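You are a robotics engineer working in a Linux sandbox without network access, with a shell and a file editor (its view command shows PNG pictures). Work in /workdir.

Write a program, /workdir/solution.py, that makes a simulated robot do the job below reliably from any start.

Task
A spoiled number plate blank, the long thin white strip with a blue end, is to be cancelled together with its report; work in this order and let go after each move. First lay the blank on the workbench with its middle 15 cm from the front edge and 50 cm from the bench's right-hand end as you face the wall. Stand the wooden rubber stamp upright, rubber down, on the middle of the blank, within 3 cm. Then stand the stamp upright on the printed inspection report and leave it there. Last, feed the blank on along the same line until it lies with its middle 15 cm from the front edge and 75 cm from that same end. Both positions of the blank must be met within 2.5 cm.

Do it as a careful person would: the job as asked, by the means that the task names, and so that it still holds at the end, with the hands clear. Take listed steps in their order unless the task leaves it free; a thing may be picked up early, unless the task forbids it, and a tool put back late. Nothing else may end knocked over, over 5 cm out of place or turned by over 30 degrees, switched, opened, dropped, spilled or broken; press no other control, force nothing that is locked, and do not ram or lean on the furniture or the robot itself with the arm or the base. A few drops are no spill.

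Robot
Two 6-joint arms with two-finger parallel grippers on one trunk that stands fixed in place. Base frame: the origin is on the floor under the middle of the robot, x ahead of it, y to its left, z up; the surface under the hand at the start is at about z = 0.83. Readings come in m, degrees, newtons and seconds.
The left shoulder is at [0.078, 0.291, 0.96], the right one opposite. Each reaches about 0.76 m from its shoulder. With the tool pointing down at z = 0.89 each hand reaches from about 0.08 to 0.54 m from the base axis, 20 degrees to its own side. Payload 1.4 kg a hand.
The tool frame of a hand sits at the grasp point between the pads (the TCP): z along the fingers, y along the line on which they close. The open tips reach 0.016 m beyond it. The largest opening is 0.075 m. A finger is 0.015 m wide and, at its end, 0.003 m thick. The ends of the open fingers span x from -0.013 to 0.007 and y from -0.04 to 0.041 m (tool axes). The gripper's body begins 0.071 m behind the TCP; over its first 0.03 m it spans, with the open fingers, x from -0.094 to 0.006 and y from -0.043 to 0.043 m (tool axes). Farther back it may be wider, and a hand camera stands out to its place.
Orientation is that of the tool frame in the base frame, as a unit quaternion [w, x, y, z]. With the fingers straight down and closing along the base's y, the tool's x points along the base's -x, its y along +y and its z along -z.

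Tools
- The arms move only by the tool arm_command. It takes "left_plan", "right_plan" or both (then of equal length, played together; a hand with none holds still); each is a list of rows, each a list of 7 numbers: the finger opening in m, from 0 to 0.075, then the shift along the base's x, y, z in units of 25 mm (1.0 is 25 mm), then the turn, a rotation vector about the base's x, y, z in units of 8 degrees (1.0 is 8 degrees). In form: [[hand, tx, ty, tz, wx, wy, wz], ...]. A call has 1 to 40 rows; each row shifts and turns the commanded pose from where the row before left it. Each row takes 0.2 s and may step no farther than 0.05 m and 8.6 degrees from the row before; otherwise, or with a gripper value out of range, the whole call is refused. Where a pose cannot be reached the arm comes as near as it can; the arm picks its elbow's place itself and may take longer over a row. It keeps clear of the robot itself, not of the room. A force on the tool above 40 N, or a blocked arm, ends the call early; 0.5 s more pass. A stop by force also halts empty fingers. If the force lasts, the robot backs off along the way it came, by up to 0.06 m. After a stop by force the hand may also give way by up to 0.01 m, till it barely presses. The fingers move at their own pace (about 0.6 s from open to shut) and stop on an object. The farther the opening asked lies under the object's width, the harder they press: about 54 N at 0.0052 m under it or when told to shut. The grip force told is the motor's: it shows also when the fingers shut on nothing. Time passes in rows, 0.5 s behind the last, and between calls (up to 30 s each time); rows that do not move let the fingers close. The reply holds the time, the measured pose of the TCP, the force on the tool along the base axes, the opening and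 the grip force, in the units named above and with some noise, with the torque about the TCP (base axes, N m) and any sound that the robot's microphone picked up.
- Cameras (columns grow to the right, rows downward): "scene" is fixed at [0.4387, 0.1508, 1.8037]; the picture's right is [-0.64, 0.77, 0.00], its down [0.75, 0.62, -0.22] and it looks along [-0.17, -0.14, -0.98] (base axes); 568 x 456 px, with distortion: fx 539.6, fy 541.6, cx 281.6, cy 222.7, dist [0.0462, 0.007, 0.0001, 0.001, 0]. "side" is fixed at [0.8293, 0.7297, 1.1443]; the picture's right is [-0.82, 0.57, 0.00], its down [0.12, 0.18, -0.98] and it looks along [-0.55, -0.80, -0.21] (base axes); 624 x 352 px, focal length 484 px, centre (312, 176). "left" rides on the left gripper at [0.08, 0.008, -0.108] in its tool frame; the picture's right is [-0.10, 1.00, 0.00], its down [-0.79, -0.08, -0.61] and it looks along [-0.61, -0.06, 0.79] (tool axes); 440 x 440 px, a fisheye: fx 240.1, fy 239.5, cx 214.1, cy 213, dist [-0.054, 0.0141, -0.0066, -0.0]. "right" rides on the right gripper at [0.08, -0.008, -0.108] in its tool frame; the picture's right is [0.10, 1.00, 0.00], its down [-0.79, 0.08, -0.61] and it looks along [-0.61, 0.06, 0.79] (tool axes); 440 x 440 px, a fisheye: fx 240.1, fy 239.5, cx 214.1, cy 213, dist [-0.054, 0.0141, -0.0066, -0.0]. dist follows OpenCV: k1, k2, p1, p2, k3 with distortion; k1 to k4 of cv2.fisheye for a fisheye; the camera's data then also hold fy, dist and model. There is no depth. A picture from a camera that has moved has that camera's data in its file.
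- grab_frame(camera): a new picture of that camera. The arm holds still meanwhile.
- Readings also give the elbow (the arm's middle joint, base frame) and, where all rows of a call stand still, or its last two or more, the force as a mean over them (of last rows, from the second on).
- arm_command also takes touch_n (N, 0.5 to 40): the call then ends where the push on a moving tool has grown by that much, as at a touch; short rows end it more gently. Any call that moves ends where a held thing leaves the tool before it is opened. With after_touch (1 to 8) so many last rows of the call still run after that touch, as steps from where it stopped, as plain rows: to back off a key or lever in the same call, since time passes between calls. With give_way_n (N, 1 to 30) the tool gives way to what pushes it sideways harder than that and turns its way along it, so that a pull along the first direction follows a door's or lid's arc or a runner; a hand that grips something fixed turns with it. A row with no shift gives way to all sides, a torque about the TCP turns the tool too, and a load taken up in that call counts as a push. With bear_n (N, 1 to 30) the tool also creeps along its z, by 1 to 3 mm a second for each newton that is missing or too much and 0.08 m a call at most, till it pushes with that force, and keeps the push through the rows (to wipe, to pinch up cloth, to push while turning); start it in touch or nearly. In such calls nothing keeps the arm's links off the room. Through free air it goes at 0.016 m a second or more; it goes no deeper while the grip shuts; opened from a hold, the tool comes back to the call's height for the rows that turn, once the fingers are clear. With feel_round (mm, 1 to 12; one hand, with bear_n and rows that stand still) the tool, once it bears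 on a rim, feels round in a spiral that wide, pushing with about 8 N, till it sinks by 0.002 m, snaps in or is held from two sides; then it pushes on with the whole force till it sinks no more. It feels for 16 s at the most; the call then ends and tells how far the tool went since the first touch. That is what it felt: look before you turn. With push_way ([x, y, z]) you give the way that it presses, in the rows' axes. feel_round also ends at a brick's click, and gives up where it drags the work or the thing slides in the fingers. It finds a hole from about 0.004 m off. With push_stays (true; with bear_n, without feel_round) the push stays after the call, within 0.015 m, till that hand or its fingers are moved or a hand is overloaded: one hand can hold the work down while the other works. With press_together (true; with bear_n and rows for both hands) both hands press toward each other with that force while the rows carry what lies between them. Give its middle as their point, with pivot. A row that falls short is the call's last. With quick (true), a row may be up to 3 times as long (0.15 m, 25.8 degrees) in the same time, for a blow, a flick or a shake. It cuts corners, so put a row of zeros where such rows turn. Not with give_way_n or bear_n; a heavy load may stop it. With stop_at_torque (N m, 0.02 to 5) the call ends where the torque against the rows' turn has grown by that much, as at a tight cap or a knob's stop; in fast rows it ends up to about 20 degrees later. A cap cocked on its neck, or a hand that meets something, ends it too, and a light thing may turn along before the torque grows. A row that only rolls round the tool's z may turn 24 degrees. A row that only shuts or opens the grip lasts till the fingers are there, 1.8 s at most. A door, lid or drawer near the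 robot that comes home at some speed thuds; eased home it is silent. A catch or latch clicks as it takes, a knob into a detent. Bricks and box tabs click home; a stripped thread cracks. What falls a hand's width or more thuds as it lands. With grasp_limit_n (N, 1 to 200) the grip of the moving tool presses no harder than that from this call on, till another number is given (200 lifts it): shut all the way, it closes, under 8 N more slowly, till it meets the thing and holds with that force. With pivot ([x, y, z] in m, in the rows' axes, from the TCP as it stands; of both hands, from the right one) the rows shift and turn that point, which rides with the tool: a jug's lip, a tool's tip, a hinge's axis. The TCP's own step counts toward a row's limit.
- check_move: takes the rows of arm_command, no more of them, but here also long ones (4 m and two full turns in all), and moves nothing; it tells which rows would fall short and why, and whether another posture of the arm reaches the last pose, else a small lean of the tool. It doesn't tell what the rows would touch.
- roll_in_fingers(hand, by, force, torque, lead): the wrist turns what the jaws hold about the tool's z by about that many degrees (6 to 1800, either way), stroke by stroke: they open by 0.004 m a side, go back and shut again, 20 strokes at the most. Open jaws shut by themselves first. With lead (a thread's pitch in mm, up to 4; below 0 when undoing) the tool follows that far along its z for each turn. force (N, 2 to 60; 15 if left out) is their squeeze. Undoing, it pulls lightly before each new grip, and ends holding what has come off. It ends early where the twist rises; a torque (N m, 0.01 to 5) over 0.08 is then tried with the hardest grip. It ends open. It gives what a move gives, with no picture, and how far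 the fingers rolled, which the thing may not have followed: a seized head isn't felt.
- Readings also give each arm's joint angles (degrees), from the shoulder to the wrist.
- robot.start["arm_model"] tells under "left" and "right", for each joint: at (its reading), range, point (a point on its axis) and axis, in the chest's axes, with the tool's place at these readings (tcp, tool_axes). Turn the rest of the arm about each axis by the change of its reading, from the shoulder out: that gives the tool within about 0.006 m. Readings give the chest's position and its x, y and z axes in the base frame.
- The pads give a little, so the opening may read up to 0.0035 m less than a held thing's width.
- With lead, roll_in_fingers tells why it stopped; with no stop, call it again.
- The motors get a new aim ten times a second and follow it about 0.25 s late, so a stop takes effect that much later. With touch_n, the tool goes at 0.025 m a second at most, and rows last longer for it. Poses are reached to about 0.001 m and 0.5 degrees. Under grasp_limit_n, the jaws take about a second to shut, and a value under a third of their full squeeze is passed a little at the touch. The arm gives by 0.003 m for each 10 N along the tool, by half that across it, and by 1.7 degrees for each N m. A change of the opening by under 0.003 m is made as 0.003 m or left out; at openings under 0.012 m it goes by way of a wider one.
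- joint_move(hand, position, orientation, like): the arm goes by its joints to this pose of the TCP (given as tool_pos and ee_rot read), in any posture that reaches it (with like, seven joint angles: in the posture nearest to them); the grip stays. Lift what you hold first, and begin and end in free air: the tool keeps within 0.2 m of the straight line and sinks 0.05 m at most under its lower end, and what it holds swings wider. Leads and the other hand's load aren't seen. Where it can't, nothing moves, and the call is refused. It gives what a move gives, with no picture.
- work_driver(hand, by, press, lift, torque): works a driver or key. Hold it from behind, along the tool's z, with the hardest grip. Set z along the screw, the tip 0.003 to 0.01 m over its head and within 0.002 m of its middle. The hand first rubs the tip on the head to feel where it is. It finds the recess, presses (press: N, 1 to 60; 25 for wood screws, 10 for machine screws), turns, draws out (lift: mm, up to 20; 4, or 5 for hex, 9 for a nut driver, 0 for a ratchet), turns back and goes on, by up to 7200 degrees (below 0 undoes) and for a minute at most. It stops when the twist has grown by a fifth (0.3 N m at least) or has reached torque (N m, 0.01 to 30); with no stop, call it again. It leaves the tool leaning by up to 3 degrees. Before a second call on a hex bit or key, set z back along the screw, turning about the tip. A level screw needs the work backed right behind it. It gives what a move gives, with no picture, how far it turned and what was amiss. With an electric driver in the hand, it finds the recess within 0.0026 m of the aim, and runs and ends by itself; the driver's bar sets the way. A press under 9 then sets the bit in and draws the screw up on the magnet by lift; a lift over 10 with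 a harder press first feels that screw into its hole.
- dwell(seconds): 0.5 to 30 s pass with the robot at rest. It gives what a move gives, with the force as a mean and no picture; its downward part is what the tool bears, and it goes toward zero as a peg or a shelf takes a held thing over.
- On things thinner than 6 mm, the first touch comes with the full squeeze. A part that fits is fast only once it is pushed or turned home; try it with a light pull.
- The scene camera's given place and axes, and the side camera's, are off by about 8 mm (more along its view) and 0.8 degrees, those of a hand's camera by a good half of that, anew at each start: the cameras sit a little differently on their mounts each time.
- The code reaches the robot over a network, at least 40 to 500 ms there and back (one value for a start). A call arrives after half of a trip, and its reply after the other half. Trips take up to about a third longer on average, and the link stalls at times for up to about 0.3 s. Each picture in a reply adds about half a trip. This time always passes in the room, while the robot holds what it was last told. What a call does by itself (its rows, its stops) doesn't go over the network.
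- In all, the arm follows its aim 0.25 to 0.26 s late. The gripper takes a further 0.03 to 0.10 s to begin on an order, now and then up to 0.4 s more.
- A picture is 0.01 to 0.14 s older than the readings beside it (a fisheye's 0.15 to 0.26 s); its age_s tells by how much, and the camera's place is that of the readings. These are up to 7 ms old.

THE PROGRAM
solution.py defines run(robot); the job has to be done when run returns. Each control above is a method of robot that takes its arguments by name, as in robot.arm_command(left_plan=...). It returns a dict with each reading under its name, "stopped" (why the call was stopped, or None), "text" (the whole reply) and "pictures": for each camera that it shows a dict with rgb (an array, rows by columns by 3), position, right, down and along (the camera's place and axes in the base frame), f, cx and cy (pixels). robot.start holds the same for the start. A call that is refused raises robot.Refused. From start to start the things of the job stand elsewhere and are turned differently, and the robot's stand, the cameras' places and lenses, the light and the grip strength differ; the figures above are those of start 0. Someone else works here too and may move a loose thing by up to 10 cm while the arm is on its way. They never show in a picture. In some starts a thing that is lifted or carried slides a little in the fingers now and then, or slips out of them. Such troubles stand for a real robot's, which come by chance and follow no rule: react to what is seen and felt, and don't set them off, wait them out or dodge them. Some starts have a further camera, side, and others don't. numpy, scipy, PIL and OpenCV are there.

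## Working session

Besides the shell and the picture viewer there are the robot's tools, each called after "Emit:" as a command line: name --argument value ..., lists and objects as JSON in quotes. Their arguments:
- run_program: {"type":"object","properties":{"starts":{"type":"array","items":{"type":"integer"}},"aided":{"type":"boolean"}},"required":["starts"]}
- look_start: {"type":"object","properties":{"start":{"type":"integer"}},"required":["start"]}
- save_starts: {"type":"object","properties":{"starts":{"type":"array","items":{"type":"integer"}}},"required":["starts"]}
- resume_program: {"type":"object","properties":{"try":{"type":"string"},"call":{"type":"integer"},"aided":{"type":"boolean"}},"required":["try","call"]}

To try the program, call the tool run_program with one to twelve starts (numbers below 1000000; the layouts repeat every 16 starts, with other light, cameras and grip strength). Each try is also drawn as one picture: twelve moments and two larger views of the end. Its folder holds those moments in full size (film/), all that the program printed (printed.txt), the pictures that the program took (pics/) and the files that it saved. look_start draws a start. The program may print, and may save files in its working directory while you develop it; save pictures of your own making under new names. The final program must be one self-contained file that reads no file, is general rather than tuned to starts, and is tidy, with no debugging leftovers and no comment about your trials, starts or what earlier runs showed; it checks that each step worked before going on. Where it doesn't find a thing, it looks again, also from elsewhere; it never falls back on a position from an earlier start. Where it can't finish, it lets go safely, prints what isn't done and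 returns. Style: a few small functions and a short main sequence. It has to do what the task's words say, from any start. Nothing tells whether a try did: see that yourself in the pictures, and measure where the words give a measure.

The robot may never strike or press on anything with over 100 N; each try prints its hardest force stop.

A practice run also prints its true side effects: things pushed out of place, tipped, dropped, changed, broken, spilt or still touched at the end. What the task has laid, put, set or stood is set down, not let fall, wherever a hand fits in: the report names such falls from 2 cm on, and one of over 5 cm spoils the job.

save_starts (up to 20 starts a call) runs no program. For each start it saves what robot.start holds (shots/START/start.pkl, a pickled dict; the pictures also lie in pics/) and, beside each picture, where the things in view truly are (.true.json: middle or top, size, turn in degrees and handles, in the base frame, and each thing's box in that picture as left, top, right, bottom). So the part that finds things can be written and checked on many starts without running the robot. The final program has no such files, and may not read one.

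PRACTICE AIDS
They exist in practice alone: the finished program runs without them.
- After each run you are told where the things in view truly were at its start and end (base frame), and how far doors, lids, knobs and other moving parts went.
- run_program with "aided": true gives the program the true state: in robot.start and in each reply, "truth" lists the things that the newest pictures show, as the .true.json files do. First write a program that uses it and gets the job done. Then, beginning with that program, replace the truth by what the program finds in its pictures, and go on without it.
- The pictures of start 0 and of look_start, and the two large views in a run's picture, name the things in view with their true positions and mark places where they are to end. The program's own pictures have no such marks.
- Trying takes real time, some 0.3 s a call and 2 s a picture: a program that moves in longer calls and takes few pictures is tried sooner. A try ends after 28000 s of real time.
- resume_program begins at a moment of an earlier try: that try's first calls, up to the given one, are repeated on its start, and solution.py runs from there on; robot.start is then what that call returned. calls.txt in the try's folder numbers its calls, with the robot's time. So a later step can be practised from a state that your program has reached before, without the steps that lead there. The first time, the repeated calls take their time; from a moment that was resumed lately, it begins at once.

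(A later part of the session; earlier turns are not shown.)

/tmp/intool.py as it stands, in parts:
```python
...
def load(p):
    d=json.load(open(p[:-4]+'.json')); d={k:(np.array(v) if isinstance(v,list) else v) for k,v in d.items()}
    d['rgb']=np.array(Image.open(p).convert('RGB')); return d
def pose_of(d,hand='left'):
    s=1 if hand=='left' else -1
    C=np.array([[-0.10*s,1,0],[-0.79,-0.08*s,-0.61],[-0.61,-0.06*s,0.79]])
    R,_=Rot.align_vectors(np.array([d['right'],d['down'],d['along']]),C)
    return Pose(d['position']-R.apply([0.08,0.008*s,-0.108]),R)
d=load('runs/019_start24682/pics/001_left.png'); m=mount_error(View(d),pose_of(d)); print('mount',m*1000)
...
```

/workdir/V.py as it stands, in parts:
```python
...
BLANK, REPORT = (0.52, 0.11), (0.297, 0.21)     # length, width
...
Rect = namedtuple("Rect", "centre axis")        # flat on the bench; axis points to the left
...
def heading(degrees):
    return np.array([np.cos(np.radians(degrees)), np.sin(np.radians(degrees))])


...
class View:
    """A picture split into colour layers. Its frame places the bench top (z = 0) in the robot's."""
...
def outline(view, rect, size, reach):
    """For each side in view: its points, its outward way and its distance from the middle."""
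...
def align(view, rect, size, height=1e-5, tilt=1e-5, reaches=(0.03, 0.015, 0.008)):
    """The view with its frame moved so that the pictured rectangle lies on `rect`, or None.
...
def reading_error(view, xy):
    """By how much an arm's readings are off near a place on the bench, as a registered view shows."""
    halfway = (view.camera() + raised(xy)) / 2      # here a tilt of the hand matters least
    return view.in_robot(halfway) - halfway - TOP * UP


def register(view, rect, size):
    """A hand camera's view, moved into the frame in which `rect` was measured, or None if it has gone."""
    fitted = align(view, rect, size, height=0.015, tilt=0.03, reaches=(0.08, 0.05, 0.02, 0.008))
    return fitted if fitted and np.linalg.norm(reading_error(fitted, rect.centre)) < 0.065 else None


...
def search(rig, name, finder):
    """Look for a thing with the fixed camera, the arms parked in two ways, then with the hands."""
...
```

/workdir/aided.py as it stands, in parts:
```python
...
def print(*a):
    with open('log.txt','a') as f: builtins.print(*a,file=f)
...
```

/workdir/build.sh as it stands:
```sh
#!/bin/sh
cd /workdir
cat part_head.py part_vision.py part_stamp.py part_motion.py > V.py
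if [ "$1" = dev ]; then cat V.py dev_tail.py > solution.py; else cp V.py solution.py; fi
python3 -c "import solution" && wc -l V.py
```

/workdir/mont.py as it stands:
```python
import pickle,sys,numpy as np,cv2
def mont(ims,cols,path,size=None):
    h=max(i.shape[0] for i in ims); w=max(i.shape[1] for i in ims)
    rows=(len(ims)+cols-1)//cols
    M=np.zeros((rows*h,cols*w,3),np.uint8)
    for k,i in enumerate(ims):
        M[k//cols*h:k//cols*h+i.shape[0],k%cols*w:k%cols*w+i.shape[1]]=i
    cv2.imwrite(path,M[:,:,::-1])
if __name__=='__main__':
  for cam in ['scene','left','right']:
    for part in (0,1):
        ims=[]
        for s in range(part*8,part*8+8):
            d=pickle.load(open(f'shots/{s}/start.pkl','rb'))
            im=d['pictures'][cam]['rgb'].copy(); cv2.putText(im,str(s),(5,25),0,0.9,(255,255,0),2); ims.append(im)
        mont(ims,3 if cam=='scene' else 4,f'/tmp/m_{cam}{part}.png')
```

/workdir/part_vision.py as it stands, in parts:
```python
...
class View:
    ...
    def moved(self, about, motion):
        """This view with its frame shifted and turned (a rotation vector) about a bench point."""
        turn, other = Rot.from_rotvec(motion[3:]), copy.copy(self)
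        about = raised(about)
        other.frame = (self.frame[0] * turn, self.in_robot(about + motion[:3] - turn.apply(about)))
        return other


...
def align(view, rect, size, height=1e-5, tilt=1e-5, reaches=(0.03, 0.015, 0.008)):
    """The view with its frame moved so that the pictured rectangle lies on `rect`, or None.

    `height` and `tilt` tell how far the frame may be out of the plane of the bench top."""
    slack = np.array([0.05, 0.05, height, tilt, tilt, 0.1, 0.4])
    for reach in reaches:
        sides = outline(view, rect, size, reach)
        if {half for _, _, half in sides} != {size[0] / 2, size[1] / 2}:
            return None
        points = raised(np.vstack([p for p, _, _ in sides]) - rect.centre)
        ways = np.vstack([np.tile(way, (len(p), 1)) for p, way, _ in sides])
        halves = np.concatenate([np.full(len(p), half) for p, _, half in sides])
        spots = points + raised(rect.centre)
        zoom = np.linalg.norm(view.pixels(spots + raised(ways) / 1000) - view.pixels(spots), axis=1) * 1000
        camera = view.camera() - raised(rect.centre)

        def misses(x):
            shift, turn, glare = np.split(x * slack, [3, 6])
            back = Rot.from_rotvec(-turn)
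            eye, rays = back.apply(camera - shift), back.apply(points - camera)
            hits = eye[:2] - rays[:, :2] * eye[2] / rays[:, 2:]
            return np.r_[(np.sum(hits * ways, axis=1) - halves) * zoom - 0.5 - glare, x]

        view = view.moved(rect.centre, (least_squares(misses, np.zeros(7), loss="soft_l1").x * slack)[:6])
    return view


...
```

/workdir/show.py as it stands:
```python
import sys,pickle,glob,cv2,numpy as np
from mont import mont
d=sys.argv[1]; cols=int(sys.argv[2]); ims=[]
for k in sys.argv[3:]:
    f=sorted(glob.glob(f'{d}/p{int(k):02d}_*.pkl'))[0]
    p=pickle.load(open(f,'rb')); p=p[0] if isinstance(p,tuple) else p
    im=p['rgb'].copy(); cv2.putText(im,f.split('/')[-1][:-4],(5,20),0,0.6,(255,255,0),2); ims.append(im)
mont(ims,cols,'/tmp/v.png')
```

View /tmp/v.png

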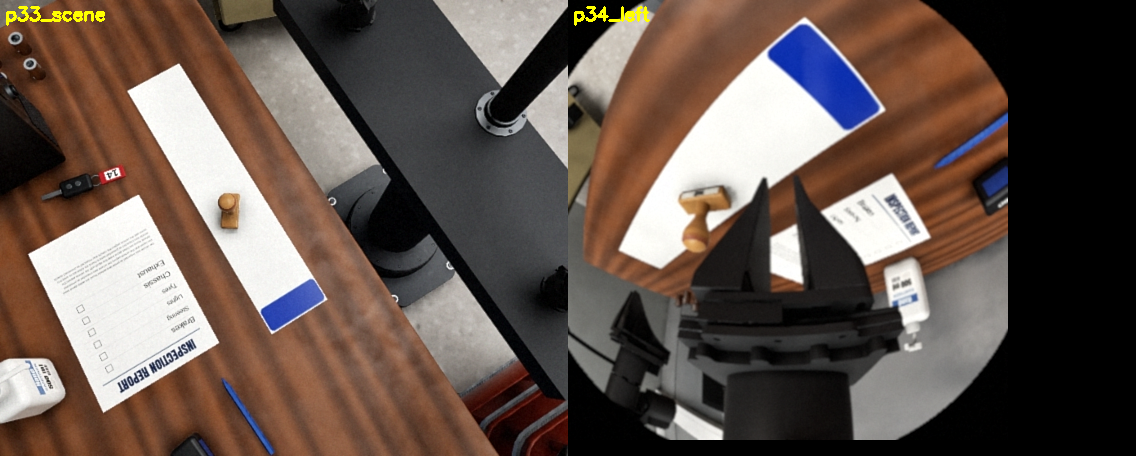

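```bash
cd /workdir && cat > /tmp/reg.py <<'E'
exec(open('/tmp/intool.py').read().split("d=load('runs/019")[0])
import pickle,re
np.set_printoptions(suppress=True,precision=1,linewidth=220)
def cases(r):
    L=open(r+'/log.txt').read().splitlines(); rect=None
    ms=[np.array([float(x) for x in re.search(r'\[(.*)\]',l).group(1).split()]) for l in L if l.startswith('mount_error')]
    for i,l in enumerate(L):
        if l.startswith('locate'):
            m=re.search(r'Rect\(\[([^\]]*)\],([-\d.]+)',l); c=np.array([float(x) for x in m.group(1).split()]); rect=Rect(c,heading(float(m.group(2))))
        if l.startswith('register') and 'PIC' in L[i-1]:
            n,h=L[i-1].split()[1:3]; d=pickle.load(open(f'{r}/p{int(n):02d}_{h}.pkl','rb'))[0]; p=pose_of(d,h)
            yield n,h,View(dict(d,position=d['position']+p.turn.apply(ms[h=='right']))),rect,(REPORT if rect.centre[0]>0.58 else BLANK),l
if __name__=='__main__':
  for r in ('runs/025_start24682','runs/017_start71'):
    for n,h,v,rect,size,l in cases(r):
        if 'None' not in l: continue
        print(r,n,h,rect,size)
        for reach in (0.08,0.05,0.02,0.008):
            print(reach,[(len(p),(w).round(1).tolist(),np.percentile((p-rect.centre)@w-hf,[10,50,90]).__mul__(1000).round().tolist()) for p,w,hf in outline(v,rect,size,reach)])
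            v=align(v,rect,size,height=0.015,tilt=0.03,reaches=(reach,))
            if v is None: print('none'); break
            print('   err',reading_error(v,rect.centre)*1000,v.frame[0].as_rotvec(degrees=True))
E
python3 /tmp/reg.py
```

```text
runs/025_start24682 34 left Rect(centre=array([ 0.4, -0.1]), axis=array([0., 1.])) (0.52, 0.11)
0.08 [(17, [0.0, 1.0], [-19.0, -18.0, -18.0]), (74, [1.0, -0.0], [-6.0, 26.0, 38.0]), (89, [-1.0, 0.0], [-18.0, -16.0, -13.0])]
   err [-104.7  -16.2  137.7] [ -0.3 -92.1   1. ]
0.05 [(18, [0.0, 1.0], [-1.0, -1.0, -1.0]), (39, [1.0, -0.0], [-48.0, -22.0, -2.0]), (65, [-1.0, 0.0], [-2.0, -1.0, 1.0])]
   err [-98.8 -14.9 152.4] [  1.6 -99.3  -0.6]
0.02 [(18, [0.0, 1.0], [-5.0, -4.0, -3.0]), (9, [1.0, -0.0], [-19.0, -16.0, -13.0])]
   err [-97.7 -14.2 150.4] [  3.5 -99.6  -2.5]
0.008 []
none
runs/017_start71 5 right Rect(centre=array([ 0.4, -0.1]), axis=array([-0.,  1.])) (0.52, 0.11)
0.08 [(6, [0.0, -1.0], [6.0, 7.0, 7.0]), (86, [1.0, 0.0], [-22.0, -13.0, -4.0])]
   err [-21.4  -2.6   0.5] [ 0.1 -0.1 -2.9]
0.05 [(87, [1.0, 0.0], [1.0, 1.0, 2.0])]
none
```

```bash
cd /workdir && python3 show.py runs/017_start71 3 4 5 8; grep -n -A22 'PIC 3 ' runs/017_start71/log.txt | cut -c1-130 | grep -v '^.*    [lr] '; cat > /tmp/reg2.py <<'E'
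exec(open('/tmp/reg.py').read().split("if __name__")[0])
import V as M
out=[]
for r in sorted(sum([glob.glob(f'runs/{k}_start*') for k in ('012','013','017','024','025')],[])):
    for n,h,v,rect,size,l in cases(r):
        f=M.register(v,rect,size)
        ends=0
        if f: ends=max([len(p) for p,w,hf in outline(f,rect,size,0.008) if hf==size[0]/2],default=0)
        out.append((r[5:],n,h,None if f is None else reading_error(f,rect.centre)*1000,ends,size))
pickle.dump(out,open(sys.argv[1],'wb'))
print(len(out),'cases; none:',[(o[0],o[1]) for o in out if o[3] is None])
print('fewest end points',sorted((o[4],o[0],o[1],o[2]) for o in out if o[3] is not None)[:14])
E
time python3 /tmp/reg2.py /tmp/before.pkl
```

```text
8:  PIC 3 scene
9-measure_front -> Edge([ 0.3517 -0.0541],90.2) 
10-  PIC 4 scene
11-locate -> Rect([ 0.4209 -0.0672],90.1) [0.41, -0.076, 0.831]
14-  PIC 5 right
15-register -> None 
18-  PIC 6 scene
19-locate -> Rect([ 0.4209 -0.0672],90.1) [0.41, -0.076, 0.831]
22-  PIC 7 right
23-register -> View [-8.  5. -3.] tilt [-1.7  1.8 -3.6]
24-measure_end -> Edge([ 0.3534 -0.6754],90.2) 
27-  PIC 8 scene
28-locate -> Rect([ 0.4209 -0.0672],90.1) [0.41, -0.076, 0.831]
487 cases; none: [('017_start71', '5'), ('025_start24682', '34')]
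fewest end points [(6, '013_start39', '5', 'right'), (10, '012_start26', '5', 'right'), (11, '017_start74', '5', 'right'), (12, '012_start23', '5', 'right'), (12, '013_start42', '5', 'right'), (13, '024_start24682', '5', 'right'), (13, '025_start24682', '5', 'right'), (15, '012_start11', '5', 'right'), (15, '013_start42', '18', 'left'), (15, '013_start46', '5', 'right'), (16, '013_start36', '5', 'right'), (16, '024_start36', '5', 'right'), (16, '025_start36', '5', 'right'), (17, '012_start26', '18', 'left')]
real	0m23.474s
user	0m22.558s
sys	0m0.363s
```

View /tmp/v.png

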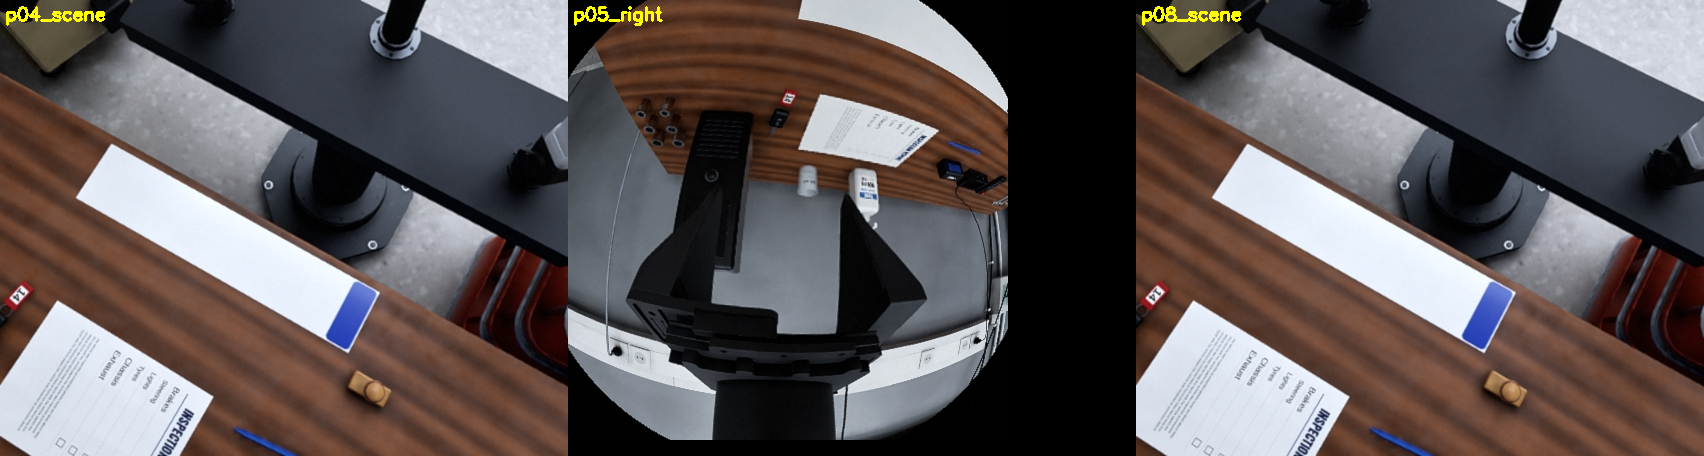

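```bash
cd /workdir && python3 - <<'E'
s=open('part_vision.py').read()
old='''        view = view.moved(rect.centre, (least_squares(misses, np.zeros(7), loss="soft_l1").x * slack)[:6])
'''
new='''        fit = least_squares(misses, np.zeros(7), loss="soft_l1", bounds=(-4, 4))
        view = view.moved(rect.centre, (fit.x * slack)[:6])
'''
assert old in s
open('part_vision.py','w').write(s.replace(old,new))
E
./build.sh && python3 /tmp/reg2.py /tmp/after.pkl | head -1 && python3 - <<'E'
import pickle,numpy as np
np.set_printoptions(suppress=True,precision=1)
a,b=(pickle.load(open(f'/tmp/{k}.pkl','rb')) for k in ('before','after'))
d=[(np.linalg.norm((x[3]-y[3])[:2]),x[:3],x[3],y[3]) for x,y in zip(a,b) if x[3] is not None and y[3] is not None]
print('median change mm',np.median([k[0] for k in d]))
for k in sorted(d,key=lambda k:-k[0])[:6]: print(round(k[0],1),k[1:])
print([y[:4] for x,y in zip(a,b) if x[3] is None])
E
python3 /tmp/mid19.py | cut -c1-100
```

```text
793 V.py
487 cases; none: [('017_start71', '5')]
median change mm 4.222224634603222e-05
0.1 (('024_start38', '5', 'right'), array([-9.2, 23.4,  2.1]), array([-9.3, 23.3,  1.9]))
0.1 (('012_start21', '34', 'right'), array([-0.4, 10. , 10.5]), array([-0.5, 10. , 10.5]))
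0.1 (('013_start43', '14', 'right'), array([-1. , -0.1,  1. ]), array([-1. , -0.1,  1.1]))
0.1 (('025_start36', '7', 'left'), array([-17.5,  -5. ,   7.5]), array([-17.6,  -5. ,   7.4]))
0.0 (('017_start66', '5', 'right'), array([-15.8, -17.2,   7.1]), array([-15.8, -17.2,   7.1]))
0.0 (('024_start64', '18', 'left'), array([-7.7, 22.1, -6. ]), array([-7.7, 22.1, -6. ]))
[('017_start71', '5', 'right', None), ('025_start24682', '34', 'left', array([  5.2, -16.2,   5.9]))]
1007 first place off 11 mm, stamp off middle 5 mm | last place off 4 mm | fit 0 mm ssssssssssBBBBRRR
2310 first place off 2 mm, stamp off middle 5 mm | last place off 5 mm | fit 0 mm sssssssssBBBBRRRRR
4569 first place off 5 mm, stamp off middle 3 mm | last place off 6 mm | fit 0 mm ssssssssssBBBBRRRR
8124 first place off 15 mm, stamp off middle 12 mm | last place off 4 mm | fit 1 mm ssssssssssBBBBRR
13579 first place off 6 mm, stamp off middle 7 mm | last place off 6 mm | fit 0 mm ssssssssssBBBBRRR
24682 first place off 114 mm, stamp off middle 33 mm | last place off 5 mm | fit 0 mm ssssssssssssBB
51237 first place off 7 mm, stamp off middle 11 mm | last place off 6 mm | fit 0 mm ssssssssssBBBBRR
77792 first place off 8 mm, stamp off middle 7 mm | last place off 9 mm | fit 0 mm sssssssssBBBBRRRR
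123459 first place off 2 mm, stamp off middle 4 mm | last place off 7 mm | fit 1 mm sssssssssBBBBRRR
350021 first place off 8 mm, stamp off middle 9 mm | last place off 4 mm | fit 0 mm ssssssssssBBBBRR
612344 first place off 7 mm, stamp off middle 15 mm | last place off 5 mm | fit 0 mm ssssssssssBBBBR
987654 first place off 1 mm, stamp off middle 2 mm | last place off 5 mm | fit 0 mm sssssssssBBBBRRR
```

```bash
cd /workdir && cmp V.py solution.py && python3 -m pyflakes solution.py 2>&1 | head; awk 'length>120' solution.py; grep -n -i 'open(\|pickle\|truth\|debug' solution.py; sed -n '/^def see_knob/,$p' solution.py
```

```text
python3.13: No module named pyflakes
def see_knob(rig, hand, near):
    """The knob's place as the hand's camera shows it from close by, or None."""
    stamp, quality = fit_stamp(rig.view(hand), raised(near, 0.03), UPRIGHT[0], slack=0.012)
    return stamp.place + (TOP + KNOB) * UP if quality > 0.55 and gap(stamp.place, near) < 0.04 else None


def take_knob(rig, hand, knob, lean):
    """Come up to the knob and grip it, anew if it sits badly. Gives its place, or None."""
    if not rig.travel({hand: backed_off(holding(hand, knob, lean))}):
        return None
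    seen = see_knob(rig, hand, knob)
    for again in (True, True, False):
        knob = seen
        if knob is None or not rig.settle(hand, holding(hand, knob, lean)) or not 0.02 < rig.grip(hand, 0.0) < 0.04:
            return None
        seen, pose = see_knob(rig, hand, knob), rig.pose(hand)
        if not again or seen is None or pose.turn.inv().apply(seen - pose.place)[0] < BRINK:
            return knob
        rig.grip(hand, OPEN)


def carry(rig, hand, path):
    """Follow the path for as long as the stamp stays in the fingers as it was gripped."""
    def silhouette():
        return cut_out(rig.view(hand), rig.pose(hand).place - (TOP + 0.03) * UP, half=0.05)[2] > 0.1

    gripped = silhouette()
    if not rig.settle(hand, path[0]):
        return
    for pose in path[1:]:
        sag = rig.aim[hand].place[2] - rig.pose(hand).place[2]
        if likeness(gripped, silhouette()) < 0.6 or not rig.move({hand: shifted(pose, sag * UP)}, 0.008):
            return
    rig.settle(hand, path[-1])


def move_stamp(rig, edge, stamp, rect, size):
    """Take the stamp by its knob and stand it on the middle of `rect`, or as near as this hand gets."""
    hand = "left" if stamp.place[1] > 0 else "right"
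    view = register(look_at(rig, hand, rect.centre, 0.3), rect, size)
    stamp = view and find_stamp(look_at(rig, hand, stamp.place[:2], 0.24), edge, UPRIGHT, slack=0.005)
    if stamp is None:
        return
    knob, target = raised(stamp.place, TOP + KNOB), rect.centre + reading_error(view, rect.centre)[:2]
    lean = choose_lean(rig, hand, knob, target)
    if lean is None:
        return
    knob = take_knob(rig, hand, knob, lean)
    if knob is not None:
        carry(rig, hand, carry_path(hand, knob, target, lean))
        if rig.reply[hand + "_grip_width"] > 0.01:
            rig.lower([hand], 0.015)
    rig.release(hand)


def stand_stamp(rig, edge, size, within):
    """Move the stamp until it is seen upright near the middle of the blank or the report."""
    for attempt in range(10):
        rect = locate(rig, edge, size)
        stamp = search(rig, "stamp", lambda view: find_stamp(view, edge))
        if not upright(stamp):
            raise Unfinished("the stamp has fallen over")
        offset = np.array([rect.axis, across(rect.axis)]) @ (stamp.place[:2] - rect.centre)
        strayed = size == BLANK and gap(rect.centre, blank_place(edge, FIRST_FROM_END).centre) > 0.02
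        if strayed and gap(np.abs(offset), (SPREAD, 0)) > 0.09:     # the fingertips have room
            lay_blank(rig, edge, FIRST_FROM_END)
        elif np.linalg.norm(offset / within) < 1 + 0.03 * attempt:
            return
        else:
            move_stamp(rig, edge, stamp, rect, size)
    raise Unfinished("the stamp did not come to its place")


# ---------------------------------------------------------------- the job

ON_BLANK, ON_REPORT = (0.02, 0.02), (0.1, 0.065)    # how near the middle: along and across


def run(robot):
    rig = Rig(robot)
    to_do = ["lay the blank at its first place", "stamp the blank", "stamp the report", "feed the blank on"]
    try:
        edge = measure_end(rig, measure_front(rig))
        lay_blank(rig, edge, FIRST_FROM_END, within=0.04)
        edge = measure_end(rig, edge)           # closer to the end, the blank gives a better measure
        lay_blank(rig, edge, FIRST_FROM_END)
        to_do.pop(0)
        stand_stamp(rig, edge, BLANK, ON_BLANK)
        to_do.pop(0)
        stand_stamp(rig, edge, REPORT, ON_REPORT)
        to_do.pop(0)
        lay_blank(rig, edge, LAST_FROM_END)
        to_do = ["leave the stamp on the report"]
        stand_stamp(rig, edge, REPORT, 1.3 * np.array(ON_REPORT))   # only a look, if it still stands there
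        print("Done.")
    except (Unfinished, robot.Refused) as reason:
        print(f"Stopped because {reason}. Not done: {', '.join(to_do)}.")
    rig.park()
```

Emit:
run_program --starts '[200,201,202,203,204,205,206,207,208,209,210,211]' --aided false

```text
start 200: the program ran to its end; ended at 314 s after 213 calls; force stops 0; side effects: none; picture: runs/026_start200/film.png
truly, at the start (base frame, m): plate blank middle [0.445, 0.06, 0.831], turned -90.0 degrees; workbench top top [0.705, 0.1, 0.83], turned -90.0 degrees; rubber stamp middle [0.538, 0.372, 0.869], turned -90.0 degrees; report sheet middle [0.73, -0.12, 0.83], its own corners [[0.622, -0.267, 0.83], [0.832, -0.27, 0.831], [0.838, 0.026, 0.831], [0.628, 0.03, 0.83]], 100% lying open; workbench drawer lock middle [0.382, 0.172, 0.69], turned to 90.0 degrees (shut 0.0, open 90.0); pen middle [0.645, 0.15, 0.834], turned -85.0 degrees
truly, at the end (base frame, m): plate blank middle [0.494, 0.053, 0.831], turned -90.0 degrees; workbench top top [0.705, 0.1, 0.83], turned -90.0 degrees; rubber stamp middle [0.703, -0.125, 0.869], turned -150.0 degrees; report sheet middle [0.731, -0.12, 0.83], its own corners [[0.623, -0.266, 0.83], [0.833, -0.271, 0.831], [0.839, 0.026, 0.831], [0.629, 0.031, 0.83]], 100% lying open; valve cap middle [0.0, 0.585, 0.842], turned -90.0 degrees; knee pad middle [0.17, 0.775, 0.855]; spanner middle [0.102, 0.603, 0.644], turned -2.0 degrees
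truly, parts that move: workbench drawer lock turns from 0 (shut) to 90 (open) degrees: 90 at the start, 90 to 90 on the way, 90 at the end; computer power key slides from 0 (shut) to 4 (open) mm: -0 at the start, -0 to -0 on the way, -0 at the end; workbench right drawer slides from 0 (shut) to 440 (open) mm: 0 at the start, 0 to 0 on the way, 0 at the end; workbench left drawer slides from 0 (shut) to 440 (open) mm: 0 at the start, 0 to 0 on the way, 0 at the end; sanitiser pump slides from 0 (shut) to 13 (open) mm: -0 at the start, -0 to -0 on the way, -0 at the end; remote power key slides from 0 (shut) to 4 (open) mm: -0 at the start, -0 to -0 on the way, -0 at the end; workbench right door turns from 0 (shut) to 105 (open) degrees: 0 at the start, 0 to 0 on the way, 0 at the end
Done.

start 201: the program ran to its end; ended at 216 s after 166 calls; force stops 0; side effects: none; picture: runs/026_start201/film.png
truly, at the start (base frame, m): plate blank middle [0.402, 0.103, 0.831], turned -90.0 degrees; workbench top top [0.655, 0.15, 0.83], turned -90.0 degrees; rubber stamp middle [0.619, 0.409, 0.869], turned -90.0 degrees; report sheet middle [0.68, -0.07, 0.83], its own corners [[0.572, -0.217, 0.83], [0.782, -0.22, 0.831], [0.788, 0.076, 0.831], [0.578, 0.08, 0.83]], 100% lying open; workbench drawer lock middle [0.332, 0.222, 0.69], turned to 90.0 degrees (shut 0.0, open 90.0); pen middle [0.595, 0.2, 0.834], turned -85.0 degrees; workbench right drawer middle [0.51, -0.075, 0.654], slid to 0.0 (shut 0.0, open 0.44); diagnostic adapter middle [0.69, 0.22, 0.855], turned -82.0 degrees
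truly, at the end (base frame, m): plate blank middle [0.446, 0.101, 0.831], turned -89.0 degrees; workbench top top [0.655, 0.15, 0.83], turned -90.0 degrees; rubber stamp middle [0.678, -0.067, 0.869], turned -154.0 degrees; report sheet middle [0.68, -0.07, 0.83], its own corners [[0.572, -0.217, 0.83], [0.782, -0.22, 0.831], [0.788, 0.077, 0.831], [0.578, 0.08, 0.83]], 100% lying open; computer power key middle [0.642, -0.395, 0.989], slid to -0.0 (shut 0.0, open 0.004); socket middle [0.62, -0.52, 0.849], turned -90.0 degrees; socket middle [0.62, -0.58, 0.849], turned -70.0 degrees; knee pad middle [0.12, 0.825, 0.855]; tread gauge middle [0.614, 0.66, 0.836], turned -60.0 degrees
truly, parts that move: workbench drawer lock turns from 0 (shut) to 90 (open) degrees: 90 at the start, 90 to 90 on the way, 90 at the end; workbench right drawer slides from 0 (shut) to 440 (open) mm: 0 at the start, 0 to 0 on the way, 0 at the end; computer power key slides from 0 (shut) to 4 (open) mm: -0 at the start, -0 to -0 on the way, -0 at the end; workbench left drawer slides from 0 (shut) to 440 (open) mm: 0 at the start, 0 to 0 on the way, 0 at the end; sanitiser pump slides from 0 (shut) to 13 (open) mm: -0 at the start, -0 to -0 on the way, -0 at the end; remote power key slides from 0 (shut) to 4 (open) mm: -0 at the start, -0 to -0 on the way, -0 at the end
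Done.

start 202: the program ran to its end; ended at 222 s after 171 calls; force stops 0; side effects: none; picture: runs/026_start202/film.png
truly, at the start (base frame, m): plate blank middle [0.345, -0.084, 0.831], turned -90.0 degrees; workbench top top [0.655, 0.15, 0.83], turned -90.0 degrees; rubber stamp middle [0.527, 0.192, 0.869], turned -90.0 degrees; report sheet middle [0.68, -0.07, 0.83], its own corners [[0.572, -0.217, 0.83], [0.782, -0.22, 0.831], [0.788, 0.077, 0.831], [0.578, 0.08, 0.83]], 100% lying open; workbench drawer lock middle [0.332, 0.222, 0.69], turned to 90.0 degrees (shut 0.0, open 90.0); pen middle [0.595, 0.2, 0.834], turned -85.0 degrees; workbench right drawer middle [0.51, -0.075, 0.654], slid to 0.0 (shut 0.0, open 0.44); car key middle [0.646, -0.283, 0.837], turned -10.0 degrees; diagnostic adapter middle [0.69, 0.22, 0.855], turned -82.0 degrees; computer power key middle [0.642, -0.395, 0.989], slid to -0.0 (shut 0.0, open 0.004)
truly, at the end (base frame, m): plate blank middle [0.446, 0.104, 0.831], turned -90.0 degrees; workbench top top [0.655, 0.15, 0.83], turned -90.0 degrees; rubber stamp middle [0.677, -0.069, 0.869], turned -127.0 degrees; report sheet middle [0.68, -0.07, 0.83], its own corners [[0.572, -0.217, 0.83], [0.782, -0.22, 0.831], [0.788, 0.077, 0.831], [0.578, 0.08, 0.83]], 100% lying open; computer power key middle [0.642, -0.395, 0.989], slid to -0.0 (shut 0.0, open 0.004); socket middle [0.62, -0.52, 0.849], turned -90.0 degrees; socket middle [0.62, -0.58, 0.849], turned -70.0 degrees; tread gauge middle [0.614, 0.66, 0.836], turned -60.0 degrees; socket middle [0.68, -0.52, 0.849], turned -50.0 degrees
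truly, parts that move: workbench drawer lock turns from 0 (shut) to 90 (open) degrees: 90 at the start, 90 to 90 on the way, 90 at the end; workbench right drawer slides from 0 (shut) to 440 (open) mm: 0 at the start, 0 to 0 on the way, 0 at the end; computer power key slides from 0 (shut) to 4 (open) mm: -0 at the start, -0 to -0 on the way, -0 at the end; workbench left drawer slides from 0 (shut) to 440 (open) mm: 0 at the start, 0 to 0 on the way, 0 at the end; sanitiser pump slides from 0 (shut) to 13 (open) mm: -0 at the start, -0 to -0 on the way, -0 at the end; remote power key slides from 0 (shut) to 4 (open) mm: -0 at the start, -0 to -0 on the way, -0 at the end
Done.

start 203: the program ran to its end; ended at 268 s after 196 calls; force stops 0; side effects: none; picture: runs/026_start203/film.png
truly, at the start (base frame, m): plate blank middle [0.369, -0.077, 0.831], turned -90.0 degrees; workbench top top [0.655, 0.1, 0.83], turned -90.0 degrees; rubber stamp middle [0.638, 0.259, 0.869], turned -90.0 degrees; report sheet middle [0.68, -0.12, 0.83], its own corners [[0.572, -0.267, 0.83], [0.782, -0.27, 0.831], [0.788, 0.026, 0.831], [0.578, 0.03, 0.83]], 100% lying open; workbench drawer lock middle [0.332, 0.172, 0.69], turned to 90.0 degrees (shut 0.0, open 90.0); pen middle [0.595, 0.15, 0.834], turned -85.0 degrees; diagnostic adapter middle [0.69, 0.17, 0.855], turned -82.0 degrees; car key middle [0.646, -0.333, 0.837], turned -10.0 degrees; workbench right drawer middle [0.51, -0.125, 0.654], slid to 0.0 (shut 0.0, open 0.44); computer power key middle [0.642, -0.445, 0.989], slid to -0.0 (shut 0.0, open 0.004)
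truly, at the end (base frame, m): plate blank middle [0.443, 0.051, 0.831], turned -90.0 degrees; workbench top top [0.655, 0.1, 0.83], turned -90.0 degrees; rubber stamp middle [0.68, -0.121, 0.869], turned -137.0 degrees; report sheet middle [0.681, -0.12, 0.83], its own corners [[0.574, -0.267, 0.83], [0.784, -0.27, 0.831], [0.788, 0.027, 0.831], [0.578, 0.029, 0.83]], 100% lying open; computer power key middle [0.642, -0.445, 0.989], slid to -0.0 (shut 0.0, open 0.004); knee pad middle [0.12, 0.775, 0.855]; socket middle [0.62, -0.57, 0.849], turned -90.0 degrees; tread gauge middle [0.614, 0.61, 0.836], turned -60.0 degrees; socket middle [0.62, -0.63, 0.849], turned -70.0 degrees; car key middle [0.646, -0.333, 0.837], turned -10.0 degrees
truly, parts that move: workbench drawer lock turns from 0 (shut) to 90 (open) degrees: 90 at the start, 90 to 90 on the way, 90 at the end; workbench right drawer slides from 0 (shut) to 440 (open) mm: 0 at the start, 0 to 0 on the way, 0 at the end; computer power key slides from 0 (shut) to 4 (open) mm: -0 at the start, -0 to -0 on the way, -0 at the end; workbench left drawer slides from 0 (shut) to 440 (open) mm: 0 at the start, 0 to 0 on the way, 0 at the end; workbench right door turns from 0 (shut) to 105 (open) degrees: 0 at the start, 0 to 0 on the way, 0 at the end; sanitiser pump slides from 0 (shut) to 13 (open) mm: -0 at the start, -0 to -0 on the way, -0 at the end; remote power key slides from 0 (shut) to 4 (open) mm: -0 at the start, -0 to -0 on the way, -0 at the end
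Done.

start 204: the program ran to its end; ended at 143 s after 139 calls; force stops 0; side effects: none; picture: runs/026_start204/film.png
truly, at the start (base frame, m): plate blank middle [0.435, -0.041, 0.831], turned -90.0 degrees; workbench top top [0.655, 0.15, 0.83], turned -90.0 degrees; rubber stamp middle [0.505, 0.251, 0.869], turned -90.0 degrees; report sheet middle [0.68, -0.07, 0.83], its own corners [[0.572, -0.217, 0.83], [0.782, -0.22, 0.831], [0.788, 0.077, 0.831], [0.578, 0.08, 0.83]], 100% lying open; workbench drawer lock middle [0.332, 0.222, 0.69], turned to 90.0 degrees (shut 0.0, open 90.0); pen middle [0.595, 0.2, 0.834], turned -85.0 degrees; computer power key middle [0.642, -0.395, 0.989], slid to -0.0 (shut 0.0, open 0.004); socket middle [0.62, -0.52, 0.849], turned -90.0 degrees; socket middle [0.62, -0.58, 0.849], turned -70.0 degrees; diagnostic adapter middle [0.69, 0.22, 0.855], turned -82.0 degrees; socket middle [0.68, -0.52, 0.849], turned -50.0 degrees
truly, at the end (base frame, m): plate blank middle [0.444, 0.106, 0.831], turned -91.0 degrees; workbench top top [0.655, 0.15, 0.83], turned -90.0 degrees; rubber stamp middle [0.675, -0.07, 0.869], turned -132.0 degrees; report sheet middle [0.68, -0.07, 0.83], its own corners [[0.573, -0.217, 0.83], [0.783, -0.22, 0.831], [0.788, 0.077, 0.831], [0.578, 0.08, 0.83]], 100% lying open; computer power key middle [0.642, -0.395, 0.989], slid to -0.0 (shut 0.0, open 0.004); socket middle [0.62, -0.52, 0.849], turned -90.0 degrees; socket middle [0.62, -0.58, 0.849], turned -70.0 degrees; knee pad middle [0.12, 0.825, 0.855]; tread gauge middle [0.614, 0.66, 0.836], turned -60.0 degrees
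truly, parts that move: workbench drawer lock turns from 0 (shut) to 90 (open) degrees: 90 at the start, 90 to 90 on the way, 90 at the end; computer power key slides from 0 (shut) to 4 (open) mm: -0 at the start, -0 to -0 on the way, -0 at the end; workbench right drawer slides from 0 (shut) to 440 (open) mm: 0 at the start, 0 to 0 on the way, 0 at the end; sanitiser pump slides from 0 (shut) to 13 (open) mm: -0 at the start, -0 to -0 on the way, -0 at the end; remote power key slides from 0 (shut) to 4 (open) mm: -0 at the start, -0 to -0 on the way, -0 at the end
Done.

start 205: the program ran to its end; ended at 176 s after 162 calls; force stops 0; side effects: none; picture: runs/026_start205/film.png
truly, at the start (base frame, m): plate blank middle [0.416, 0.059, 0.831], turned -90.0 degrees; workbench top top [0.655, 0.15, 0.83], turned -90.0 degrees; rubber stamp middle [0.537, 0.205, 0.869], turned -90.0 degrees; report sheet middle [0.68, -0.07, 0.83], its own corners [[0.572, -0.217, 0.83], [0.782, -0.22, 0.831], [0.788, 0.077, 0.831], [0.578, 0.08, 0.83]], 100% lying open; workbench drawer lock middle [0.332, 0.222, 0.69], turned to 90.0 degrees (shut 0.0, open 90.0); pen middle [0.595, 0.2, 0.834], turned -85.0 degrees; diagnostic adapter middle [0.69, 0.22, 0.855], turned -82.0 degrees
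truly, at the end (base frame, m): plate blank middle [0.44, 0.105, 0.831], turned -90.0 degrees; workbench top top [0.655, 0.15, 0.83], turned -90.0 degrees; rubber stamp middle [0.681, -0.064, 0.869], turned -126.0 degrees; report sheet middle [0.68, -0.07, 0.83], its own corners [[0.572, -0.217, 0.83], [0.782, -0.22, 0.831], [0.788, 0.077, 0.831], [0.578, 0.08, 0.83]], 100% lying open; computer power key middle [0.642, -0.395, 0.989], slid to -0.0 (shut 0.0, open 0.004); socket middle [0.62, -0.52, 0.849], turned -90.0 degrees; socket middle [0.62, -0.58, 0.849], turned -70.0 degrees
truly, parts that move: workbench drawer lock turns from 0 (shut) to 90 (open) degrees: 90 at the start, 90 to 90 on the way, 90 at the end; computer power key slides from 0 (shut) to 4 (open) mm: -0 at the start, -0 to -0 on the way, -0 at the end; workbench left drawer slides from 0 (shut) to 440 (open) mm: 0 at the start, 0 to 0 on the way, 0 at the end; workbench right drawer slides from 0 (shut) to 440 (open) mm: 0 at the start, 0 to 0 on the way, 0 at the end; workbench right door turns from 0 (shut) to 105 (open) degrees: 0 at the start, 0 to 0 on the way, 0 at the end; sanitiser pump slides from 0 (shut) to 13 (open) mm: -0 at the start, -0 to -0 on the way, -0 at the end; remote power key slides from 0 (shut) to 4 (open) mm: -0 at the start, -0 to -0 on the way, -0 at the end
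Done.

start 206: the program ran to its end; ended at 175 s after 140 calls; force stops 0; side effects: none; picture: runs/026_start206/film.png
truly, at the start (base frame, m): plate blank middle [0.418, -0.173, 0.831], turned -90.0 degrees; workbench top top [0.705, 0.1, 0.83], turned -90.0 degrees; rubber stamp middle [0.487, 0.267, 0.869], turned -90.0 degrees; report sheet middle [0.73, -0.12, 0.83], its own corners [[0.622, -0.267, 0.83], [0.832, -0.27, 0.831], [0.838, 0.026, 0.831], [0.628, 0.03, 0.83]], 100% lying open; workbench drawer lock middle [0.382, 0.172, 0.69], turned to 90.0 degrees (shut 0.0, open 90.0); workbench right drawer middle [0.56, -0.125, 0.654], slid to 0.0 (shut 0.0, open 0.44); pen middle [0.645, 0.15, 0.834], turned -85.0 degrees
truly, at the end (base frame, m): plate blank middle [0.491, 0.047, 0.831], turned -90.0 degrees; workbench top top [0.705, 0.1, 0.83], turned -90.0 degrees; rubber stamp middle [0.707, -0.13, 0.869], turned -134.0 degrees; report sheet middle [0.73, -0.12, 0.83], its own corners [[0.622, -0.267, 0.83], [0.832, -0.271, 0.831], [0.838, 0.026, 0.831], [0.628, 0.03, 0.83]], 100% lying open; computer power key middle [0.692, -0.445, 0.989], slid to -0.0 (shut 0.0, open 0.004); socket middle [0.67, -0.57, 0.849], turned -90.0 degrees
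truly, parts that move: workbench drawer lock turns from 0 (shut) to 90 (open) degrees: 90 at the start, 90 to 90 on the way, 90 at the end; workbench right drawer slides from 0 (shut) to 440 (open) mm: 0 at the start, 0 to 0 on the way, 0 at the end; computer power key slides from 0 (shut) to 4 (open) mm: -0 at the start, -0 to -0 on the way, -0 at the end; workbench right door turns from 0 (shut) to 105 (open) degrees: 0 at the start, 0 to 0 on the way, 0 at the end; sanitiser pump slides from 0 (shut) to 13 (open) mm: -0 at the start, -0 to -0 on the way, -0 at the end; remote power key slides from 0 (shut) to 4 (open) mm: -0 at the start, -0 to -0 on the way, -0 at the end
Done.

start 207: the program ran to its end; ended at 223 s after 179 calls; force stops 0; side effects: none; picture: runs/026_start207/film.png
truly, at the start (base frame, m): plate blank middle [0.472, -0.108, 0.831], turned -90.0 degrees; workbench top top [0.705, 0.1, 0.83], turned -90.0 degrees; rubber stamp middle [0.638, 0.297, 0.869], turned -90.0 degrees; report sheet middle [0.73, -0.12, 0.83], its own corners [[0.622, -0.267, 0.83], [0.832, -0.27, 0.831], [0.838, 0.026, 0.831], [0.628, 0.03, 0.83]], 100% lying open; workbench drawer lock middle [0.382, 0.172, 0.69], turned to 90.0 degrees (shut 0.0, open 90.0); pen middle [0.645, 0.15, 0.834], turned -85.0 degrees
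truly, at the end (base frame, m): plate blank middle [0.487, 0.054, 0.831], turned -89.0 degrees; workbench top top [0.705, 0.1, 0.83], turned -90.0 degrees; rubber stamp middle [0.712, -0.124, 0.869], turned -134.0 degrees; report sheet middle [0.73, -0.12, 0.83], its own corners [[0.622, -0.267, 0.83], [0.832, -0.27, 0.831], [0.838, 0.026, 0.831], [0.628, 0.03, 0.83]], 100% lying open; valve cap middle [0.0, 0.585, 0.842], turned -90.0 degrees; computer power key middle [0.692, -0.445, 0.989], slid to -0.0 (shut 0.0, open 0.004)
truly, parts that move: workbench drawer lock turns from 0 (shut) to 90 (open) degrees: 90 at the start, 90 to 90 on the way, 90 at the end; computer power key slides from 0 (shut) to 4 (open) mm: -0 at the start, -0 to -0 on the way, -0 at the end; workbench right drawer slides from 0 (shut) to 440 (open) mm: 0 at the start, 0 to 0 on the way, 0 at the end; sanitiser pump slides from 0 (shut) to 13 (open) mm: -0 at the start, -0 to -0 on the way, -0 at the end; remote power key slides from 0 (shut) to 4 (open) mm: -0 at the start, -0 to -0 on the way, -0 at the end
Done.

start 208: the program ran to its end; ended at 212 s after 161 calls; force stops 0; side effects: none; picture: runs/026_start208/film.png
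truly, at the start (base frame, m): plate blank middle [0.378, -0.01, 0.831], turned -90.0 degrees; workbench top top [0.655, 0.1, 0.83], turned -90.0 degrees; rubber stamp middle [0.384, 0.311, 0.869], turned -90.0 degrees; report sheet middle [0.68, -0.12, 0.83], its own corners [[0.572, -0.267, 0.83], [0.782, -0.27, 0.831], [0.788, 0.026, 0.831], [0.578, 0.03, 0.83]], 100% lying open; workbench drawer lock middle [0.332, 0.172, 0.69], turned to 90.0 degrees (shut 0.0, open 90.0); pen middle [0.595, 0.15, 0.834], turned -85.0 degrees; workbench right drawer middle [0.51, -0.125, 0.654], slid to 0.0 (shut 0.0, open 0.44); car key middle [0.646, -0.333, 0.837], turned -10.0 degrees
truly, at the end (base frame, m): plate blank middle [0.446, 0.055, 0.831], turned -91.0 degrees; workbench top top [0.655, 0.1, 0.83], turned -90.0 degrees; rubber stamp middle [0.679, -0.115, 0.869], turned -141.0 degrees; report sheet middle [0.68, -0.12, 0.83], its own corners [[0.572, -0.267, 0.83], [0.782, -0.27, 0.831], [0.787, 0.027, 0.831], [0.577, 0.03, 0.83]], 100% lying open; computer power key middle [0.642, -0.445, 0.989], slid to -0.0 (shut 0.0, open 0.004); socket middle [0.62, -0.57, 0.849], turned -90.0 degrees; tread gauge middle [0.614, 0.61, 0.836], turned -60.0 degrees; socket middle [0.62, -0.63, 0.849], turned -70.0 degrees
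truly, parts that move: workbench drawer lock turns from 0 (shut) to 90 (open) degrees: 90 at the start, 90 to 90 on the way, 90 at the end; workbench right drawer slides from 0 (shut) to 440 (open) mm: 0 at the start, 0 to 0 on the way, 0 at the end; computer power key slides from 0 (shut) to 4 (open) mm: -0 at the start, -0 to -0 on the way, -0 at the end; workbench left drawer slides from 0 (shut) to 440 (open) mm: 0 at the start, 0 to 0 on the way, 0 at the end; workbench right door turns from 0 (shut) to 105 (open) degrees: 0 at the start, 0 to 0 on the way, 0 at the end; remote power key slides from 0 (shut) to 4 (open) mm: -0 at the start, -0 to -0 on the way, -0 at the end; sanitiser pump slides from 0 (shut) to 13 (open) mm: -0 at the start, -0 to -0 on the way, -0 at the end
Done.

start 209: the program ran to its end; ended at 205 s after 145 calls; force stops 0; side effects: none; picture: runs/026_start209/film.png
truly, at the start (base frame, m): plate blank middle [0.528, -0.04, 0.831], turned -90.0 degrees; workbench top top [0.705, 0.15, 0.83], turned -90.0 degrees; rubber stamp middle [0.522, 0.398, 0.869], turned -90.0 degrees; report sheet middle [0.73, -0.07, 0.83], its own corners [[0.622, -0.217, 0.83], [0.832, -0.22, 0.831], [0.838, 0.076, 0.831], [0.628, 0.08, 0.83]], 100% lying open; workbench drawer lock middle [0.382, 0.222, 0.69], turned to 90.0 degrees (shut 0.0, open 90.0); pen middle [0.645, 0.2, 0.834], turned -85.0 degrees; workbench right drawer middle [0.56, -0.075, 0.654], slid to 0.0 (shut 0.0, open 0.44)
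truly, at the end (base frame, m): plate blank middle [0.494, 0.099, 0.831], turned -90.0 degrees; workbench top top [0.705, 0.15, 0.83], turned -90.0 degrees; rubber stamp middle [0.695, -0.086, 0.869], turned -147.0 degrees; report sheet middle [0.73, -0.07, 0.83], its own corners [[0.622, -0.217, 0.83], [0.832, -0.22, 0.831], [0.838, 0.076, 0.831], [0.628, 0.08, 0.83]], 100% lying open; knee pad middle [0.17, 0.825, 0.855]; computer power key middle [0.692, -0.395, 0.989], slid to -0.0 (shut 0.0, open 0.004); socket middle [0.67, -0.52, 0.849], turned -90.0 degrees
truly, parts that move: workbench drawer lock turns from 0 (shut) to 90 (open) degrees: 90 at the start, 90 to 90 on the way, 90 at the end; workbench right drawer slides from 0 (shut) to 440 (open) mm: 0 at the start, 0 to 0 on the way, 0 at the end; computer power key slides from 0 (shut) to 4 (open) mm: -0 at the start, -0 to -0 on the way, -0 at the end; sanitiser pump slides from 0 (shut) to 13 (open) mm: -0 at the start, -0 to -0 on the way, -0 at the end; remote power key slides from 0 (shut) to 4 (open) mm: -0 at the start, -0 to -0 on the way, -0 at the end
Done.

start 210: the program ran to its end; ended at 179 s after 159 calls; force stops 0; side effects: none; picture: runs/026_start210/film.png
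truly, at the start (base frame, m): plate blank middle [0.391, -0.062, 0.831], turned -90.0 degrees; workbench top top [0.605, 0.1, 0.83], turned -90.0 degrees; rubber stamp middle [0.457, 0.275, 0.869], turned -90.0 degrees; report sheet middle [0.63, -0.12, 0.83], its own corners [[0.522, -0.267, 0.83], [0.732, -0.27, 0.831], [0.738, 0.026, 0.831], [0.528, 0.03, 0.83]], 100% lying open; pen middle [0.545, 0.15, 0.834], turned -85.0 degrees; diagnostic adapter middle [0.64, 0.17, 0.855], turned -82.0 degrees; workbench right drawer middle [0.46, -0.125, 0.654], slid to 0.0 (shut 0.0, open 0.44); car key middle [0.596, -0.333, 0.837], turned -10.0 degrees; computer power key middle [0.592, -0.445, 0.989], slid to -0.0 (shut 0.0, open 0.004); adapter dock middle [0.67, 0.33, 0.846], turned -90.0 degrees
truly, at the end (base frame, m): plate blank middle [0.392, 0.051, 0.831], turned -90.0 degrees; workbench top top [0.605, 0.1, 0.83], turned -90.0 degrees; rubber stamp middle [0.628, -0.118, 0.869], turned -146.0 degrees; report sheet middle [0.63, -0.12, 0.83], its own corners [[0.522, -0.266, 0.83], [0.732, -0.27, 0.831], [0.738, 0.026, 0.831], [0.528, 0.03, 0.83]], 100% lying open; computer power key middle [0.592, -0.445, 0.989], slid to -0.0 (shut 0.0, open 0.004); socket middle [0.57, -0.57, 0.849], turned -90.0 degrees; socket middle [0.57, -0.63, 0.849], turned -70.0 degrees; car key middle [0.596, -0.333, 0.837], turned -10.0 degrees; socket middle [0.63, -0.57, 0.849], turned -50.0 degrees; socket middle [0.63, -0.63, 0.849], turned -30.0 degrees; small computer middle [0.7, -0.445, 0.99], turned -90.0 degrees
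truly, parts that move: workbench right drawer slides from 0 (shut) to 440 (open) mm: 0 at the start, 0 to 0 on the way, 0 at the end; computer power key slides from 0 (shut) to 4 (open) mm: -0 at the start, -0 to -0 on the way, -0 at the end; workbench left drawer slides from 0 (shut) to 440 (open) mm: 0 at the start, 0 to 0 on the way, 0 at the end; workbench drawer lock turns from 0 (shut) to 90 (open) degrees: 90 at the start, 90 to 90 on the way, 90 at the end; sanitiser pump slides from 0 (shut) to 13 (open) mm: -0 at the start, -0 to -0 on the way, -0 at the end; remote power key slides from 0 (shut) to 4 (open) mm: -0 at the start, -0 to -0 on the way, -0 at the end
Done.

start 211: the program ran to its end; ended at 154 s after 138 calls; force stops 0; side effects: none; picture: runs/026_start211/film.png
truly, at the start (base frame, m): plate blank middle [0.472, -0.074, 0.831], turned -90.0 degrees; workbench top top [0.655, 0.15, 0.83], turned -90.0 degrees; rubber stamp middle [0.511, 0.258, 0.869], turned -90.0 degrees; report sheet middle [0.68, -0.07, 0.83], its own corners [[0.572, -0.217, 0.83], [0.782, -0.22, 0.831], [0.788, 0.076, 0.831], [0.578, 0.08, 0.83]], 100% lying open; workbench drawer lock middle [0.332, 0.222, 0.69], turned to 90.0 degrees (shut 0.0, open 90.0); computer power key middle [0.642, -0.395, 0.989], slid to -0.0 (shut 0.0, open 0.004); socket middle [0.62, -0.52, 0.849], turned -90.0 degrees; pen middle [0.595, 0.2, 0.834], turned -85.0 degrees; socket middle [0.62, -0.58, 0.849], turned -70.0 degrees
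truly, at the end (base frame, m): plate blank middle [0.442, 0.098, 0.831], turned -90.0 degrees; workbench top top [0.655, 0.15, 0.83], turned -90.0 degrees; rubber stamp middle [0.678, -0.07, 0.869], turned -134.0 degrees; report sheet middle [0.68, -0.07, 0.83], its own corners [[0.573, -0.217, 0.83], [0.783, -0.22, 0.831], [0.788, 0.077, 0.831], [0.578, 0.08, 0.83]], 100% lying open; computer power key middle [0.642, -0.395, 0.989], slid to -0.0 (shut 0.0, open 0.004); socket middle [0.62, -0.52, 0.849], turned -90.0 degrees; socket middle [0.62, -0.58, 0.849], turned -70.0 degrees
truly, parts that move: workbench drawer lock turns from 0 (shut) to 90 (open) degrees: 90 at the start, 90 to 90 on the way, 90 at the end; computer power key slides from 0 (shut) to 4 (open) mm: -0 at the start, -0 to -0 on the way, -0 at the end; workbench right drawer slides from 0 (shut) to 440 (open) mm: 0 at the start, 0 to 0 on the way, 0 at the end; sanitiser pump slides from 0 (shut) to 13 (open) mm: -0 at the start, -0 to -0 on the way, -0 at the end; remote power key slides from 0 (shut) to 4 (open) mm: -0 at the start, -0 to -0 on the way, -0 at the end
Done.
```

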